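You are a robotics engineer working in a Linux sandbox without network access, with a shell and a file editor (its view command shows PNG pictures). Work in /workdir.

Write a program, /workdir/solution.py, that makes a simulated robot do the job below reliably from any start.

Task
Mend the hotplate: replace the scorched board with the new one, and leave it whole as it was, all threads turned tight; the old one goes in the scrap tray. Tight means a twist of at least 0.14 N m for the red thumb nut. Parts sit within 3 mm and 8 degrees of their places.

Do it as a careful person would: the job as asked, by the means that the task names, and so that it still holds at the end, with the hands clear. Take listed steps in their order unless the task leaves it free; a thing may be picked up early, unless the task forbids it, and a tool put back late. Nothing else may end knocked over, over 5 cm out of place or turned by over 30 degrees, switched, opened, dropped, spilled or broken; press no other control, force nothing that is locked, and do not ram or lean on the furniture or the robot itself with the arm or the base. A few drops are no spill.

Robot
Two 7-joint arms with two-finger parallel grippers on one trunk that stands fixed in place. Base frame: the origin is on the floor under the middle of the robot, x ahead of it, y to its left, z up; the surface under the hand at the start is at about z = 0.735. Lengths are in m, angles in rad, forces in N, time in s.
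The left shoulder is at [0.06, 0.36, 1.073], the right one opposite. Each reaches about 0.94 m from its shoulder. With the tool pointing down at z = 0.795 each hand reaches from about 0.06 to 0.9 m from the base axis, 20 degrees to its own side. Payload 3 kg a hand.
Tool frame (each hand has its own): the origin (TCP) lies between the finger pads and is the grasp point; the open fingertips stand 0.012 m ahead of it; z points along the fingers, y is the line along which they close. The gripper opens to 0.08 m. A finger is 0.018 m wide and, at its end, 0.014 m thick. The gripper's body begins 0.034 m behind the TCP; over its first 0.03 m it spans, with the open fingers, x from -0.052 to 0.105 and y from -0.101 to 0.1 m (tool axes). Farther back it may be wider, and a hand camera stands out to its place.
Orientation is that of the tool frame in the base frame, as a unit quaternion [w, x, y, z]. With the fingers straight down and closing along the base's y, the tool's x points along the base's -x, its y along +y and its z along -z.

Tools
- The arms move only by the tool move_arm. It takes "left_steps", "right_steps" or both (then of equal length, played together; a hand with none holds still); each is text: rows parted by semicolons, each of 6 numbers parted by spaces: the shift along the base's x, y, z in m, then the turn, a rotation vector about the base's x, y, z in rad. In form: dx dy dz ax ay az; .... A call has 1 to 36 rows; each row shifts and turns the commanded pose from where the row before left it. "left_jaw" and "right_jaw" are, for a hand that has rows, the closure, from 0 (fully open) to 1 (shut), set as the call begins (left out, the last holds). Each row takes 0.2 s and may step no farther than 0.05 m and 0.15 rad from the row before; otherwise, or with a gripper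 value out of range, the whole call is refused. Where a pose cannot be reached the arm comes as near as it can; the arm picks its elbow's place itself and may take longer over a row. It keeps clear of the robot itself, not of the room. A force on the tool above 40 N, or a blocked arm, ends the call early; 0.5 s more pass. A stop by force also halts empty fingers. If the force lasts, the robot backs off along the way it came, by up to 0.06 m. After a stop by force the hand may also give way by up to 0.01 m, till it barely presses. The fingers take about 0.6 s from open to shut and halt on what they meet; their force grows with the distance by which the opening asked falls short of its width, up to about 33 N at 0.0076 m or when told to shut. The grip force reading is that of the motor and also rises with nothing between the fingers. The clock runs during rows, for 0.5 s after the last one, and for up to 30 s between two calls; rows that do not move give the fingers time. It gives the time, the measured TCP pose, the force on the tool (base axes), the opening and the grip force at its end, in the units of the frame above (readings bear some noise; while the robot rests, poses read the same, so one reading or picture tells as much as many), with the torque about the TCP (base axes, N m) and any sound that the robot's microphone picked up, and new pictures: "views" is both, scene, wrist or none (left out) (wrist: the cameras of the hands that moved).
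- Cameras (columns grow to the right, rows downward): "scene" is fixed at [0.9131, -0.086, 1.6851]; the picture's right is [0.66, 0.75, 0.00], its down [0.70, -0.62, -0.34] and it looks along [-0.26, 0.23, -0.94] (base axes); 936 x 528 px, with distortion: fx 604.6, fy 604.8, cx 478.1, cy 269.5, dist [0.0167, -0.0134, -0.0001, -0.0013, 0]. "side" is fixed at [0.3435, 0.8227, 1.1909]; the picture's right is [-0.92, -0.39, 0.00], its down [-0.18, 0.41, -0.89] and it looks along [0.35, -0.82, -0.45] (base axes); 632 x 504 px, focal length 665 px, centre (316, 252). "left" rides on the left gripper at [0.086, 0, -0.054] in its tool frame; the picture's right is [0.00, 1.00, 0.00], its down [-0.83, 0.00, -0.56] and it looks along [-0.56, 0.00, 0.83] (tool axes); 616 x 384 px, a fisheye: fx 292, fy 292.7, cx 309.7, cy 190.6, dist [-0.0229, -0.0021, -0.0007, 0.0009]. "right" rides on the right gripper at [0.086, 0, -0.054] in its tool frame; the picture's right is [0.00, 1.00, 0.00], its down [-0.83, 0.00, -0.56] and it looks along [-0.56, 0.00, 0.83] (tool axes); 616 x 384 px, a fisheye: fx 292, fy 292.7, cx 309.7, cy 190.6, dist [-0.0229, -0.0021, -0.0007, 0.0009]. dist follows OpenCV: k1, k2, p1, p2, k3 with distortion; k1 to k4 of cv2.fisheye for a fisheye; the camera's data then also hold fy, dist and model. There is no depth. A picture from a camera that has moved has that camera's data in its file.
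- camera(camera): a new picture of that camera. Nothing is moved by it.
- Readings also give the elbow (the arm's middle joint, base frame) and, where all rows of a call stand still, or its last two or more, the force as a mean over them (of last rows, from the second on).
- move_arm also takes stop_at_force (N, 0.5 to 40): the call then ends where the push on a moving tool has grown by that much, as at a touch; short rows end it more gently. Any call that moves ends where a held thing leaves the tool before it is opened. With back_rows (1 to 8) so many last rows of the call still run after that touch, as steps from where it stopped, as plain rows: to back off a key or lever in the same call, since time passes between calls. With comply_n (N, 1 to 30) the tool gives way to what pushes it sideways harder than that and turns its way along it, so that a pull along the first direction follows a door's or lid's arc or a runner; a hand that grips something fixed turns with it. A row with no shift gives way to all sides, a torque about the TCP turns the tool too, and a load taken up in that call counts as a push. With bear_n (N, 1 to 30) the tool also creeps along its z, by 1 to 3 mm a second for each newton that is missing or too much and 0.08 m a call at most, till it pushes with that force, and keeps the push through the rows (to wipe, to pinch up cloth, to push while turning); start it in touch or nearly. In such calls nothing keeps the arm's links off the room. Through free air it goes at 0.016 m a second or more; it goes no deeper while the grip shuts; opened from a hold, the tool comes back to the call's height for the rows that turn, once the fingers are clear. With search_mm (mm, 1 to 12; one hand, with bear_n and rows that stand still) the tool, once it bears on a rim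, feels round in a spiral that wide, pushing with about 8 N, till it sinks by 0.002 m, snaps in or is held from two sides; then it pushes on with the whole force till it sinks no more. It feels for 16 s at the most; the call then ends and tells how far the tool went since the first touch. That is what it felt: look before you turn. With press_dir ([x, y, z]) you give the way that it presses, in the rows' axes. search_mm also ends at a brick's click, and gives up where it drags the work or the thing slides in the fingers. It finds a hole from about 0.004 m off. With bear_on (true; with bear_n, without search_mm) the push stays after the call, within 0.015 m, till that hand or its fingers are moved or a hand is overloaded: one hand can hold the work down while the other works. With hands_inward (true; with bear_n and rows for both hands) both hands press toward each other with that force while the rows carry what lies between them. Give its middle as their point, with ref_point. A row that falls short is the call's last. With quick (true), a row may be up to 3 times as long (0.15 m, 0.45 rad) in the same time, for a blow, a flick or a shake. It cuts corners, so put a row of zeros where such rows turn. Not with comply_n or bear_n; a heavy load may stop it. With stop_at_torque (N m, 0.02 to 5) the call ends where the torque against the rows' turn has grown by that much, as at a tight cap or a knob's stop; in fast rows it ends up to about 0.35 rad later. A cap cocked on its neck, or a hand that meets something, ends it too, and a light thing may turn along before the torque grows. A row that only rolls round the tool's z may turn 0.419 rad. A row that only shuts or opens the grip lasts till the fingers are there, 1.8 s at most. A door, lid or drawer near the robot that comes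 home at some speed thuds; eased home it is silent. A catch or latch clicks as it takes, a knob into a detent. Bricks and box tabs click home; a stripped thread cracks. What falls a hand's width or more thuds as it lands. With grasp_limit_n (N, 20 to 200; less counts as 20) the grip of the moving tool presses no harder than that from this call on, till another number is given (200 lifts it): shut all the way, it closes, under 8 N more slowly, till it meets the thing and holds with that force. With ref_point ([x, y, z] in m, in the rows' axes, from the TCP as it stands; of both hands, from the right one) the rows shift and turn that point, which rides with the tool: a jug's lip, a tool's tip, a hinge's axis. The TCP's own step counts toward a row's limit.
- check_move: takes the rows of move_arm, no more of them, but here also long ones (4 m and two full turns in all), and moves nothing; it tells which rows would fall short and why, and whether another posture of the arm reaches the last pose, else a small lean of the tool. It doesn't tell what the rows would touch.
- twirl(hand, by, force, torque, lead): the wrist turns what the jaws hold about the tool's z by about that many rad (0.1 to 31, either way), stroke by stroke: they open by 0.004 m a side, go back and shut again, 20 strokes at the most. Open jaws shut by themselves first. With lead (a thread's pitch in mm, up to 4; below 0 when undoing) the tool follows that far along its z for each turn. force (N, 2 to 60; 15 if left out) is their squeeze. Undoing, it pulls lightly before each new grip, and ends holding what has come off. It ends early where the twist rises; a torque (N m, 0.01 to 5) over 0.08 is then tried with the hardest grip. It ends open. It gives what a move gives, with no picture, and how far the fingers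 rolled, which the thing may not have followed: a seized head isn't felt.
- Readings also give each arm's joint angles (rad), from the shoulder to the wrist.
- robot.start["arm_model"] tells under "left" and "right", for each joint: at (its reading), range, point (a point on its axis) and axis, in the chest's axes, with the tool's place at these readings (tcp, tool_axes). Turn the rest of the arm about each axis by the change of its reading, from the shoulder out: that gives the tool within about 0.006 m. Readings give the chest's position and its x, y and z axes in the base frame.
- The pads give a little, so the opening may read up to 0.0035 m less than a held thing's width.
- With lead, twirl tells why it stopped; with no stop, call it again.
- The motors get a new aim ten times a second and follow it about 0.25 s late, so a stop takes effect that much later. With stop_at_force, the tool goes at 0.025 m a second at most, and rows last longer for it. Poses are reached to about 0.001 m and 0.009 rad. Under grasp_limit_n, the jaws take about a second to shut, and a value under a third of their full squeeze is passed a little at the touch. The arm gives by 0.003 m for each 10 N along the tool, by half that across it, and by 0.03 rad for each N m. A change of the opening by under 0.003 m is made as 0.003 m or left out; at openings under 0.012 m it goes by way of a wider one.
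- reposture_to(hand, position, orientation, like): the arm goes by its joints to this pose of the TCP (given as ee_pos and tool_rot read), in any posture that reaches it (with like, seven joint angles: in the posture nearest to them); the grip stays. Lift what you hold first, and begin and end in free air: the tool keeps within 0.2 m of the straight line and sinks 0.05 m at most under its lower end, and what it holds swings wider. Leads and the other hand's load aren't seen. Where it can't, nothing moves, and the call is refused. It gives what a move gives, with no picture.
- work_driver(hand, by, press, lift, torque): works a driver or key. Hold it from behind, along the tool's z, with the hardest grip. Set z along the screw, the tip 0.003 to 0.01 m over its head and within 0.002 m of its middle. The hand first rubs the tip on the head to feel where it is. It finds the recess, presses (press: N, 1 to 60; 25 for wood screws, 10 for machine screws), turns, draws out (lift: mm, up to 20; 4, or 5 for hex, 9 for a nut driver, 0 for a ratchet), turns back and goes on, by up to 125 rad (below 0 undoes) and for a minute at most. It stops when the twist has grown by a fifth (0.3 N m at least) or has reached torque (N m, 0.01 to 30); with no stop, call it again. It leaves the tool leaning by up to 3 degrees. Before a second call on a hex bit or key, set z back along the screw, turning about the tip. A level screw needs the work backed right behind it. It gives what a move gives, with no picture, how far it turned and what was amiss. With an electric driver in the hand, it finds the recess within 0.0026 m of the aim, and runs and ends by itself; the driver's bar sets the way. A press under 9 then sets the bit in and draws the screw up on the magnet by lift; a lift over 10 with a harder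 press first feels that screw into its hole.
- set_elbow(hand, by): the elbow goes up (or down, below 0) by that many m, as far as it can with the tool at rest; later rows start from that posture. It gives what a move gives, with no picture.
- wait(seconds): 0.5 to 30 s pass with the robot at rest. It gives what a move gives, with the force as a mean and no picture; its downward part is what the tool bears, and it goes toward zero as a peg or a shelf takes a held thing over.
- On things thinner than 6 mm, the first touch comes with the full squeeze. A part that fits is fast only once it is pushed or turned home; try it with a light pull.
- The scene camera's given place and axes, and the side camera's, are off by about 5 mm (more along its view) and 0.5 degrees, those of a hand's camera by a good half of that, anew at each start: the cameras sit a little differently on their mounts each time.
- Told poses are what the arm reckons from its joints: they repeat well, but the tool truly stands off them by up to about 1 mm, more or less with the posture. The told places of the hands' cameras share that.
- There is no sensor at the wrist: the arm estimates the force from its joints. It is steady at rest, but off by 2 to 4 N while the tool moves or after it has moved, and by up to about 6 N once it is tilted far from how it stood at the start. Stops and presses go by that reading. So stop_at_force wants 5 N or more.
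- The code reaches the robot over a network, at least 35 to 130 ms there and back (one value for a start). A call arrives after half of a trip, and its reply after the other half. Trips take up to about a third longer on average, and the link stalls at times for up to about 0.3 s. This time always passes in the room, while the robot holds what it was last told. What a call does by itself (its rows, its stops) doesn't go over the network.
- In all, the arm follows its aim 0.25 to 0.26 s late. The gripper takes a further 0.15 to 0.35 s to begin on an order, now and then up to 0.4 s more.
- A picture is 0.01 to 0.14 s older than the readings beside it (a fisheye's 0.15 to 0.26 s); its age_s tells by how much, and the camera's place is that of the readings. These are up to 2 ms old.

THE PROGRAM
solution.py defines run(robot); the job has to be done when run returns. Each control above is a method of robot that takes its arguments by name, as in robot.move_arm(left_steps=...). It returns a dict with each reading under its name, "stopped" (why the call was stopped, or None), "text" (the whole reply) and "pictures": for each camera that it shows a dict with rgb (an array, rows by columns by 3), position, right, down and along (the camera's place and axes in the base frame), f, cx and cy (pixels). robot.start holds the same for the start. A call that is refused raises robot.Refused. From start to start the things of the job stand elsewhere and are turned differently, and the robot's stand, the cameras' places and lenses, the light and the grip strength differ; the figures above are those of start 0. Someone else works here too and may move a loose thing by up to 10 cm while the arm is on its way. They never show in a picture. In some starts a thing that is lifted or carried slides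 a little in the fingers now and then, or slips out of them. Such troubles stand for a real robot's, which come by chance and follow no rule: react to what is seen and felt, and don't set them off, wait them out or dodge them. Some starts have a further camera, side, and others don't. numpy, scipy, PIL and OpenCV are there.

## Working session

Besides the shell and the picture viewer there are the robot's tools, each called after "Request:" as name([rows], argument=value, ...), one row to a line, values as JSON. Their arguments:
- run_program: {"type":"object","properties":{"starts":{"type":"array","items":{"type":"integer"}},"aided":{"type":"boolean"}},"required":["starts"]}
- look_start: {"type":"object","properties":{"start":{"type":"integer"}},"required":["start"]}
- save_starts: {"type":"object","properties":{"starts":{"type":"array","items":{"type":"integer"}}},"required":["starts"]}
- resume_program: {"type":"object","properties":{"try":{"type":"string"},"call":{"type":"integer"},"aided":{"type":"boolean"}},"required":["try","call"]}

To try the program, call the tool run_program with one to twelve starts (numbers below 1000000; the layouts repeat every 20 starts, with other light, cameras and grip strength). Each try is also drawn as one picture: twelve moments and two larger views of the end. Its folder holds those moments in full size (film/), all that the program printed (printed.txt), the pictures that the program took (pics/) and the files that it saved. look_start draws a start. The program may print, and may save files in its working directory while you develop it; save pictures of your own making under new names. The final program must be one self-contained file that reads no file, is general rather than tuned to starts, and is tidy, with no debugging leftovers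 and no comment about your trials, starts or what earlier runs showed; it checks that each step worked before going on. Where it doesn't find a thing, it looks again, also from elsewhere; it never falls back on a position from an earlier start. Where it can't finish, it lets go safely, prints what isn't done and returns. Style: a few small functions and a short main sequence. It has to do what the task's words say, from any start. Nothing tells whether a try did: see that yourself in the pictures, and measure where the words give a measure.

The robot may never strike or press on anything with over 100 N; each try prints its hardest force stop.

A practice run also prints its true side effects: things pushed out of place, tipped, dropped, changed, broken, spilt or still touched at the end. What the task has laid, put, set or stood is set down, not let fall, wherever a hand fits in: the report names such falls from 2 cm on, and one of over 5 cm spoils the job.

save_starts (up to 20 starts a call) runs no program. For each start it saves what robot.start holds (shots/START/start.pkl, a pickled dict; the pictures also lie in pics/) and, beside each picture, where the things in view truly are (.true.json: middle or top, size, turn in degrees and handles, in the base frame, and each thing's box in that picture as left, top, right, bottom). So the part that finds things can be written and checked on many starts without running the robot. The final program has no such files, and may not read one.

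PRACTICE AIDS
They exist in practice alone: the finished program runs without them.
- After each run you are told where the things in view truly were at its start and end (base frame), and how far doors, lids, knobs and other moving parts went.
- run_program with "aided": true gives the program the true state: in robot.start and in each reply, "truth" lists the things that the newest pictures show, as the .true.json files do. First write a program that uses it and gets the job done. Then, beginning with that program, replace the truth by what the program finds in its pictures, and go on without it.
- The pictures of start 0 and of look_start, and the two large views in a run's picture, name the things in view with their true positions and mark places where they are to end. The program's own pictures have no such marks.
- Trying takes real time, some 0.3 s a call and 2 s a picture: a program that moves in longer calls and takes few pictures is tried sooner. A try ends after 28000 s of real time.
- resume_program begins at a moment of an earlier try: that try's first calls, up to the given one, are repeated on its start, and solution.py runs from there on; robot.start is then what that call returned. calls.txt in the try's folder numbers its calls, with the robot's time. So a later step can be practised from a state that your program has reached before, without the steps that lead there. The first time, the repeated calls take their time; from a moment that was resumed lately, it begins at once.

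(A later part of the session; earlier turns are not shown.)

View /workdir/dev/a.png

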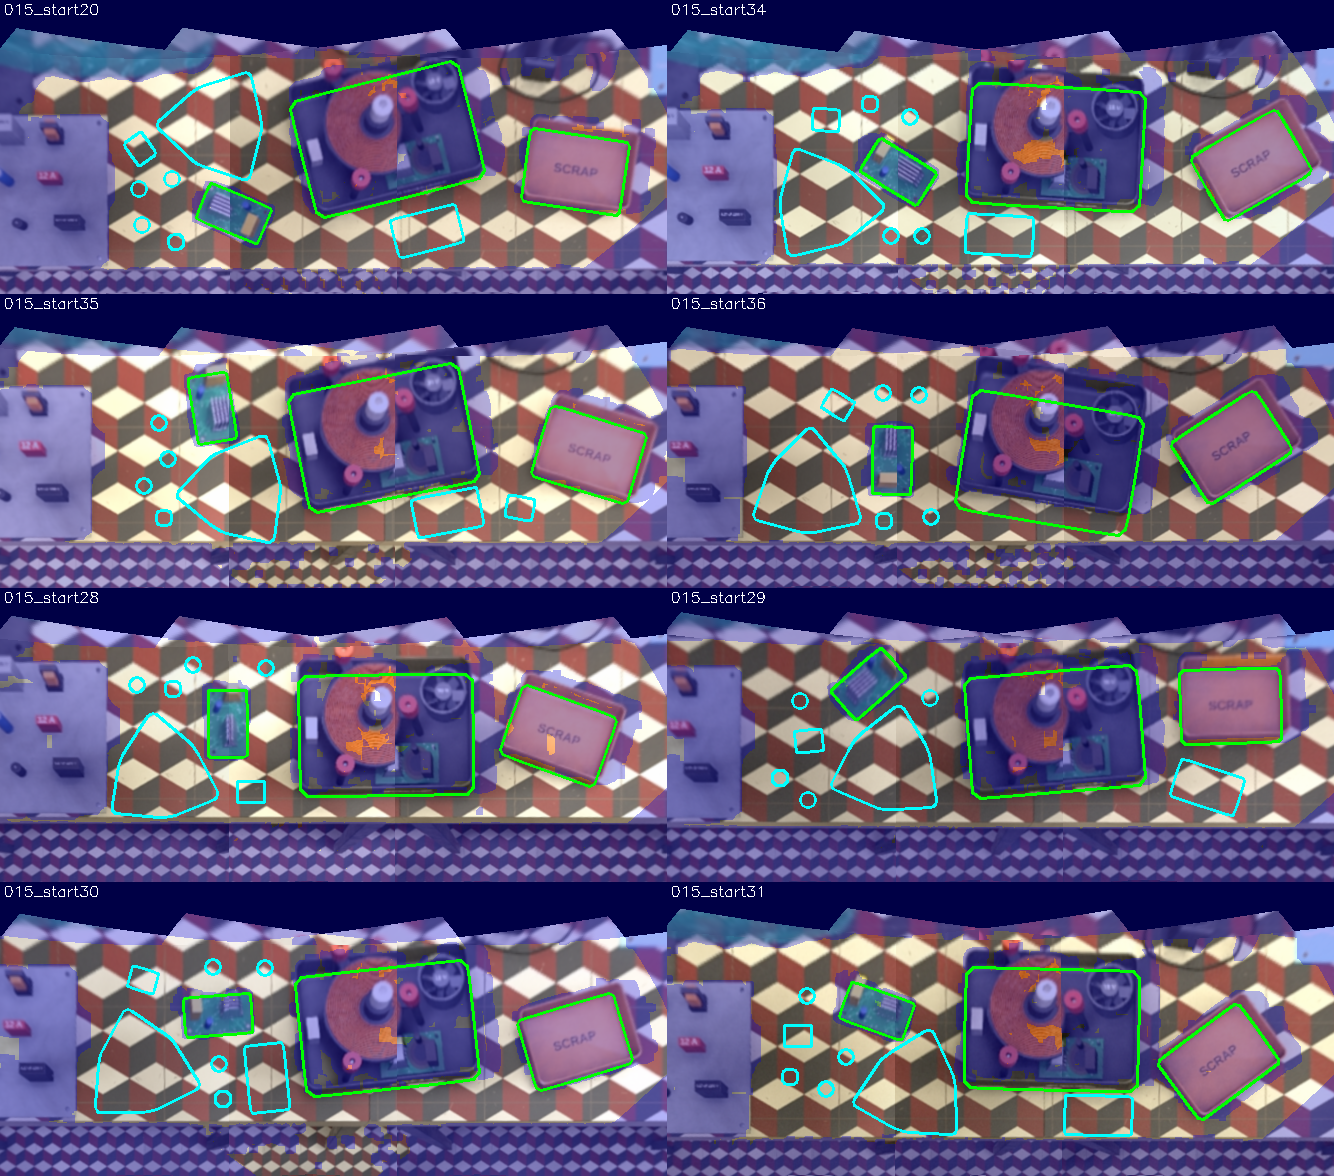

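```bash
cd /workdir; ls; ls src dev; wc -l src/*.py
```

```text
__pycache__
dev
lib0.py
motion.py
pics
runs
shots
solution.py
src
start0
dev:
a.png
b.png
build.py
cal.py
crop.py
geo.py
load.py
maps.py
mont.py
mounts.pkl
rect.py
rv.py
src_v1
sub.py
tl.py
wide.py
wrap.py
x_sensor.py

src:
a_base.py
b_cal.py
c_fit.py
d_map.py
e_hand.py
f_job.py
   93 src/a_base.py
   36 src/b_cal.py
  102 src/c_fit.py
   14 src/d_map.py
  110 src/e_hand.py
  384 src/f_job.py
  739 total
```

```bash
cd /workdir; cat src/a_base.py src/b_cal.py src/c_fit.py
```

```text
import itertools
from dataclasses import dataclass

import cv2
import numpy as np
from scipy import ndimage
from scipy.optimize import least_squares
from scipy.spatial.transform import Rotation

TABLE = 0.735
TRAVEL = 0.835  # height of the TCP at which a held part clears the hotplate
REACH = 0.785  # from the shoulder, with the tool pointing down


class Trouble(Exception):
    """A step that did not work."""


# ---------------------------------------------------------------- geometry (a pose is x, y, z, yaw)

def rot(vector):
    return Rotation.from_rotvec(vector).as_matrix()


def about_z(yaw):
    return rot([0.0, 0.0, yaw])


def wrap(angle, period=2 * np.pi):
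    return (angle + period / 2) % period - period / 2


def compose(frame, local):
    return np.r_[frame[:3] + about_z(frame[3]) @ local[:3], frame[3] + local[3]]


def inverse(pose):
    return -np.r_[about_z(-pose[3]) @ pose[:3], pose[3]]


def at_height(pose, z):
    return np.array([pose[0], pose[1], z, pose[3]])


def apart(first, second):
    return np.linalg.norm(first[..., :2] - second[:2], axis=-1)


def lattice(centre, half, cell, z):
    """Points of a level grid, indexed [x, y]."""
    xs, ys = (np.arange(-h, h, cell) + c for c, h in zip(centre, np.broadcast_to(half, 2)))
    return np.stack(np.broadcast_arrays(xs[:, None], ys[None, :], z), -1)


# ---------------------------------------------------------------- seeing

class View:
    """A picture of a fisheye hand camera; `mount` corrects the camera's told place."""

    def __init__(self, picture, mount):
        self.picture, self.rgb = picture, cv2.GaussianBlur(picture["rgb"].astype(np.float32), (0, 0), 0.6)
        told = Rotation.from_matrix(np.array([picture[k] for k in ("right", "down", "along")]).T).as_matrix()
        self.origin, self.axes = picture["position"] + told @ mount[:3], told @ rot(mount[3:])
        self.focal = np.array([picture["f"], picture["fy"]])
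        self.centre = np.array([picture["cx"], picture["cy"]])

    def bend(self, angle):
        return np.polyval([*self.picture["dist"][3::-1], 1.0], angle**2)

    def pixels(self, points):
        local = (points - self.origin) @ self.axes
        radius = np.hypot(local[..., 0], local[..., 1]) + 1e-12
        angle = np.arctan2(radius, local[..., 2])
        return local[..., :2] * (angle * self.bend(angle) / radius)[..., None] * self.focal + self.centre

    def on_plane(self, pixels, z):
        flat = (pixels - self.centre) / self.focal
        angle = radius = np.linalg.norm(flat, axis=-1, keepdims=True) + 1e-12
        for _ in range(5):
            angle = radius / self.bend(angle)
        ray = np.concatenate([flat / radius * np.sin(angle), np.cos(angle)], -1) @ self.axes.T
        return self.origin + ray * (z - self.origin[2]) / ray[..., 2:]

    def colours(self, points):
        pixels = self.pixels(points).astype(np.float32)
        return cv2.remap(self.rgb, pixels, None, cv2.INTER_LINEAR, borderMode=cv2.BORDER_REPLICATE)

    def sees(self, points, slant=2.2):
        """Which points lie in the picture, clear of the fingers and not too aslant."""
        column, row = np.moveaxis(self.pixels(points), -1, 0)
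        ray = points - self.origin
        steep = np.linalg.norm(ray, axis=-1) < -slant * ray[..., 2]
        return steep & (row > 6) & (row < 262) & (np.hypot(column - 308, row - 192) < 290)


def table_matches(views, centre, cell=0.0008):
    """Pixels of the same spots of the table's pattern in each pair of views."""
    points = lattice(centre, 0.22, cell, TABLE)
    flats = []
    for view in views:
        grey = view.colours(points).mean(2)
        seen = view.sees(points).astype(np.float32)
        level = cv2.blur(grey * seen, (91, 91)) / (cv2.blur(seen, (91, 91)) + 1e-6) + 1
        flats.append((np.clip(95 * cv2.GaussianBlur(grey, (0, 0), 1.2) / level, 0, 255).astype(np.uint8), seen > 0))
    for i, j in itertools.combinations(range(len(views)), 2):
        (first, seen), (second, also) = flats[i], flats[j]
        shared = cv2.erode((seen & also).astype(np.uint8), np.ones((19, 19)))
        here = cv2.goodFeaturesToTrack(first, 200, 0.08, 20, mask=shared, blockSize=9)
        if here is None:
            continue
        there, found, error = cv2.calcOpticalFlowPyrLK(first, second, here, None, winSize=(19, 19), maxLevel=2)
        good = (found[:, 0] > 0) & (error[:, 0] < 10)
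        spots = (points[0, 0] + np.c_[each[good, 0, ::-1] * cell, np.zeros(good.sum())] for each in (here, there))
        yield [(k, views[k].pixels(spot)) for k, spot in zip((i, j), spots)]


def calibrate(pictures, centre):
    """The camera's true place on its mount: the one with which all pictures agree on the table."""
    def gaps(mount):
        views = [View(picture, mount) for picture in pictures]
        ends = [[views[k].on_plane(pixels, TABLE)[:, :2] for k, pixels in pair] for pair in matches]
        return np.concatenate([a - b for a, b in ends]).ravel()

    mount = np.zeros(6)
    for scales in ((0.003, 0.0006), (0.0002,)):
        matches = list(table_matches([View(picture, mount) for picture in pictures], centre))
        for scale in scales:
            mount = least_squares(gaps, mount, loss="cauchy", f_scale=scale, x_scale=0.001, gtol=1e-12).x
    return mount, np.sum(np.abs(gaps(mount)) < 0.0004) // 2, np.median(np.abs(gaps(mount)))


# An outline is a list of edge points, given in mm in the thing's own frame. A row holds: place (2),
# outward normal (2), height where the edge faces the camera and where it faces away (2), and the
# colour step from outside to inside (3; zeros for a step of any kind).
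RED, GREEN, ORANGE, LIGHT, ANY = np.array([[.5, -1.4, .9], [-.6, 1, -.4], [.8, -.1, -.7], [.3, .3, .3], [0, 0, 0]])


def edges(places, normals, z, tint):
    places, normals = np.asarray(places) / 1000, np.asarray(normals)
    rest = np.tile([*np.broadcast_to(z, 2) / 1000, *tint], (len(places), 1))
    return np.c_[places.real, places.imag, normals.real, normals.imag, rest]


def ring(radius, z, tint, count, centre=0j, growth=0.0):
    turns = (np.arange(count) + 0.5) / count
    normals = np.exp(2j * np.pi * turns)
    return edges(centre + (radius + growth * turns) * normals, normals, z, tint)


def box(length, width, z, tint, spacing, centre=0j):
    sides = []
    for normal, depth, span in ((1, length, width), (1j, width, length), (-1, length, width), (-1j, width, length)):
        count = round(span / spacing)
        along = ((np.arange(count) + 0.5) / count - 0.5) * span
        sides.append(edges(centre + normal * (depth / 2 + 1j * along), np.full(count, normal + 0j), z, tint))
    return np.vstack(sides)


def joined(*outlines):
    return np.vstack(outlines)


def placed(outline, centre, z=0.0):
    return outline + np.r_[centre.real, centre.imag, 0, 0, z, z, 0, 0, 0] / 1000


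POSTS = 82 * np.exp(2j * np.pi * np.arange(3) / 3)
NUT = joined(ring(10.8, (3, 11.8), RED, 40), ring(3, 11.8, ANY, 16))
SENSOR = joined(ring(12, (0.3, 11.2), ANY, 24), ring(12, 11.2, LIGHT, 32), ring(5.2, 13, ANY, 16))
WINDING = joined(ring(63.1, 6.8, ORANGE, 48, growth=2.6), ring(21.1, 6.8, -ORANGE, 16, growth=2.6))
COIL = joined(WINDING, ring(17, 18, ANY, 16), ring(6, 18, -LIGHT, 12),
              *(ring(radius, 7, ANY, 20, lug) for lug in POSTS for radius in (3.8, 9)))
DUCT = box(40, 32, (20.3, 21.5), ANY, 3)
BOARD = joined(box(100, 58, 1.6, GREEN, 4, 20 + 4j), box(14, 29, 15.6, ANY, 5, 53 - 3.5j),
               box(36, 24, 19.6, LIGHT, 5), *(ring(3, 1.6, -GREEN, 8, x + 25j) for x in (-24, 64)))
TRAY = box(150, 110, (0, 22), ORANGE, 10)
STUD = joined(ring(2.5, (43, 50), LIGHT, 24), ring(1.5, 52, LIGHT, 8))
FITTINGS = joined(box(16, 30, 18, LIGHT, 4, -82), ring(32, 21.5, LIGHT, 20, 120 + 46j), ring(12, 21, LIGHT, 10, 120 + 46j))
HOUSING = box(260, 180, 25, ANY, 20, 30)


def agreement(view, outline, poses, gap):
    """How well the view shows the outline at each pose (x, y, z, yaw), from -1 to 1."""
    spin = np.exp(1j * poses[:, 3:])
    flat = poses[:, :1] + 1j * poses[:, 1:2] + spin * (outline[:, 0] + 1j * outline[:, 1])
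    normal = spin * (outline[:, 2] + 1j * outline[:, 3])
    facing = np.cos(np.angle(normal / (complex(*view.origin[:2]) - flat)))
    z = poses[:, 2:3] + outline[:, 4] + (outline[:, 5] - outline[:, 4]) * np.clip(0.5 - 1.5 * facing, 0, 1)
    inner, outer = (view.colours(np.stack([p.real, p.imag, z], -1)) for p in (flat - gap * normal, flat + gap * normal))
    step, tint = inner - outer, outline[:, 6:]
    strength = np.where(tint.any(1), (step * tint).sum(-1), 0.4 * np.linalg.norm(step, axis=-1))
    return (strength / (np.abs(strength) + 15)).mean(1)


def extent(outline):
    return np.hypot(*outline[:, :2].T).max()


def refine(views, outline, pose, gap, free):
    """Climbs from a rough pose to the best one nearby; `free` tells which of x, y, z, yaw may change."""
    moves = np.array(list(itertools.product(*((0, -1, 1) if f else (0,) for f in free)))) / [1, 1, 1, extent(outline)]
    pixel = np.linalg.norm(views[0].origin - pose[:3]) / views[0].focal[0]
    step = gap / 2
    while step > 0.00004:
        for _ in range(4):
            poses = pose + step * moves
            best = sum(agreement(view, outline, poses, max(2 * step, pixel)) for view in views).argmax()
            pose = poses[best]
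            if best == 0:
                break
        step /= 1.6
    return pose, np.mean([agreement(view, outline, pose[None], 2 * pixel) for view in views])


def search(views, outline, pose, reach, turn, gap, rises=(0,), taken=()):
    """The pose within `reach`, `turn` and `rises` of a pose at which the views best show an outline, and how well."""
    size = extent(outline)
    spots = np.vstack([lattice(pose[:2], reach, 1.3 * gap, pose[2] + rise).reshape(-1, 3) for rise in rises])
    for other in taken:
        spots = spots[apart(spots, other) > min(size, 0.03)]
    steps = int(turn * size / gap / 1.5)
    yaws = pose[3] + np.arange(-steps, steps + 1) * turn / max(steps, 1)
    poses = np.vstack([np.c_[spots, np.full(len(spots), yaw)] for yaw in yaws])
    sparse = outline[::max(1, len(outline) // 36)]
    scores = [sum(agreement(view, sparse, chunk, gap) for view in views)
              for chunk in np.array_split(poses, len(poses) // 2000 + 1)]
    poses, fits = poses[np.argsort(-np.concatenate(scores))[:2000]], []
    while len(poses) and len(fits) < 6:
        fits.append(refine(views, outline, poses[0], gap, (1, 1, len(views) > 1, turn)))
        poses = poses[np.abs((poses - poses[0]) * [1, 1, 1, size]).max(1) > 2 * gap]
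    return max(fits, key=lambda fit: fit[1])
```

```bash
cd /workdir; cat src/d_map.py src/e_hand.py
```

```text
def bare_table(views, points):
    """Where the table is bare: two views agree on its pattern there, and nothing plain or green covers it."""
    flats = [(cv2.GaussianBlur(view.colours(points), (0, 0), 0.7), view.sees(points)) for view in views]
    bare, near = np.zeros(points.shape[:2], bool), np.ones((3, 3))
    for (first, seen), (second, also) in itertools.combinations(flats, 2):
        a, b = np.log(first + 15), np.log(second + 15)
        a -= cv2.blur(np.clip(a - b, -0.4, 0.4), (21, 21))
        differs = np.maximum(a - cv2.dilate(b, near), cv2.erode(b, near) - a).max(2) > 0.13
        plain = ndimage.distance_transform_edt(cv2.morphologyEx(b, cv2.MORPH_GRADIENT, near).max(2) < 0.2) > 13
        covered = cv2.dilate(plain.astype(np.uint8), np.ones((29, 29))) | (second @ GREEN > 0.16 * second.mean(2))
        bare |= seen & also & ~ndimage.binary_dilation(differs | (covered > 0), near, 3)
    return bare


# ---------------------------------------------------------------- moving

class Hand:
    """An arm with its gripper pointing down. At yaw 0 its camera looks down and ahead."""

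    def __init__(self, robot, side):
        self.robot, self.side, self.sign = robot, side, 1 if side == "left" else -1
        self.shoulder = np.array([0.06, 0.36 * self.sign])
        self.mount, self.load = np.zeros(6), None
        self.note(robot.start)
        self.aim = self.pose

    def note(self, reply):
        self.reply, self.opening = reply, reply[f"{self.side}_opening"]
        position = np.array(reply[f"{self.side}_ee_pos"])
        axes = Rotation.from_quat(np.roll(reply[f"{self.side}_tool_rot"], -1)).as_matrix()
        rough = self.bearing(position) + self.sign * reply[f"{self.side}_joint angles"][6]
        self.pose = np.r_[position, rough + wrap(np.arctan2(-axes[0, 1], axes[1, 1]) - rough)]
        self.lean = np.cross(axes[:, 2], [0, 0, -1.0])

    def bearing(self, position):
        return np.arctan2(*(position[:2] - self.shoulder)[::-1])

    def reaches(self, pose):
        return apart(pose, self.shoulder) <= REACH

    def holds(self, part):
        return abs(self.opening - part.width + 0.001) < 0.002

    def play(self, rows, width=None, **options):
        options[f"{self.side}_steps"] = ";".join(" ".join(f"{value:.6f}" for value in row) for row in rows)
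        if width is not None:
            options[f"{self.side}_jaw"] = 1 - width / 0.08
        self.note(self.robot.move_arm(**options))

    def grip(self, width):
        self.play(np.zeros((1, 6)), width)

    def heard(self, sound):
        return sound in self.reply.get("heard", "")

    def go(self, pose, step=0.04, width=None, force=None):
        """Goes straight to a pose; with `force`, a touch may end the move. Tells whether it arrived."""
        shift = pose - self.aim
        count = int(np.clip(np.ceil(max(np.linalg.norm(shift[:3]) / step, abs(shift[3]) / 0.4)), 1, 36))
        lean = self.lean[:2] if np.linalg.norm(self.lean) > 0.012 else np.zeros(2)
        options = {"stop_at_force": force} if force else {"quick": abs(shift[3]) / count > 0.14}
        self.play([np.r_[shift[:3], lean, shift[3]] / count] * count, width, **options)
        arrived = not self.reply["stopped"] and np.abs((self.pose - pose) * [1, 1, 1, 0.1]).max() < 0.006
        self.aim = pose if arrived else self.pose
        if self.load and not self.holds(self.load):
            raise Trouble(f"the {self.load.name} slipped out of the fingers")
        if not arrived and not force:
            raise Trouble(f"the {self.side} hand did not arrive ({self.reply['stopped']})")
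        return arrived

    def rise(self, by, step, force=None):
        self.go(at_height(self.aim, self.aim[2] + by), step, force=force)

    def travel(self, pose, width=None):
        """Goes to a pose over the top of everything, with the wrist inside its range."""
        middle = self.bearing(pose) - 0.8 * self.sign
        pose = np.r_[pose[:3], middle + wrap(pose[3] - middle)]
        if np.abs((pose - self.aim) * [1, 1, 0, 0.05]).max() > 0.015:
            if self.aim[2] < TRAVEL - 0.003:
                self.go(at_height(self.aim, TRAVEL), 0.02)
            if pose[2] < TRAVEL:
                self.go(at_height(pose, TRAVEL), width=width)
        self.go(pose, width=width)

    def descend(self, z, step):
        """Goes down to a height or until something is firmly in the way; tells whether it arrived."""
        goal = at_height(self.aim, z)
        for _ in range(5):
            before = self.pose[2]
            if self.go(goal, step, force=7) or before - self.pose[2] < 0.001:
                break
        return self.pose[2] < z + 0.002

    def look_from(self, x, y, z, yaw=0.0):
        """A view from the given pose of the TCP, or from the nearest one in reach."""
        out = np.array([x, y]) - self.shoulder
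        self.travel(np.r_[self.shoulder + out * min(1, REACH / np.linalg.norm(out)), z, yaw], 0.08)
        self.note(self.robot.wait(seconds=0.7))
        self.aim = self.aim + 0.3 * (self.pose - self.aim)
        return View(self.robot.camera(camera=self.side)["pictures"][self.side], self.mount)

    def look_round(self, place, z, back, turns):
        """Views of a place from several sides, with the TCP `back` short of it."""
        yaws = self.bearing(place) + self.sign * np.array(turns)
        return [self.look_from(place[0] - back * np.cos(yaw), place[1] - back * np.sin(yaw), z, yaw) for yaw in yaws]

    def twirl(self, **options):
        self.note(self.robot.twirl(hand=self.side, force=30, **options))
        self.aim = self.pose
        return self.reply["stopped"] or "", abs(self.reply["fingers rolled"])

    def rest(self):
        self.travel(np.array([0.40, 0.45 * self.sign, 1.0, 0.0]), 0.08)

    def calibrate(self, x, y):
        stops = [(0.04, -0.04, 0.86, 0), (0, 0, 0.86, 1.5), (0, 0, 0.805, 0.3), (0.04, 0.04, 0.86, -0.6),
                 (0, 0, 0.86, -1.5), (0, 0, 0.805, -3.0), (0, 0, 0.93, -1.5)]
        pictures = [self.look_from(x + dx, y + dy, z, self.sign * yaw).picture for dx, dy, z, yaw in stops]
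        self.mount, agreeing, _ = calibrate(pictures, (x, y))
        if agreeing < 40 or np.abs(self.mount[:3]).max() > 0.015:
            self.mount = np.zeros(6)
            raise Trouble(f"the {self.side} camera's pictures do not agree on the table")
```

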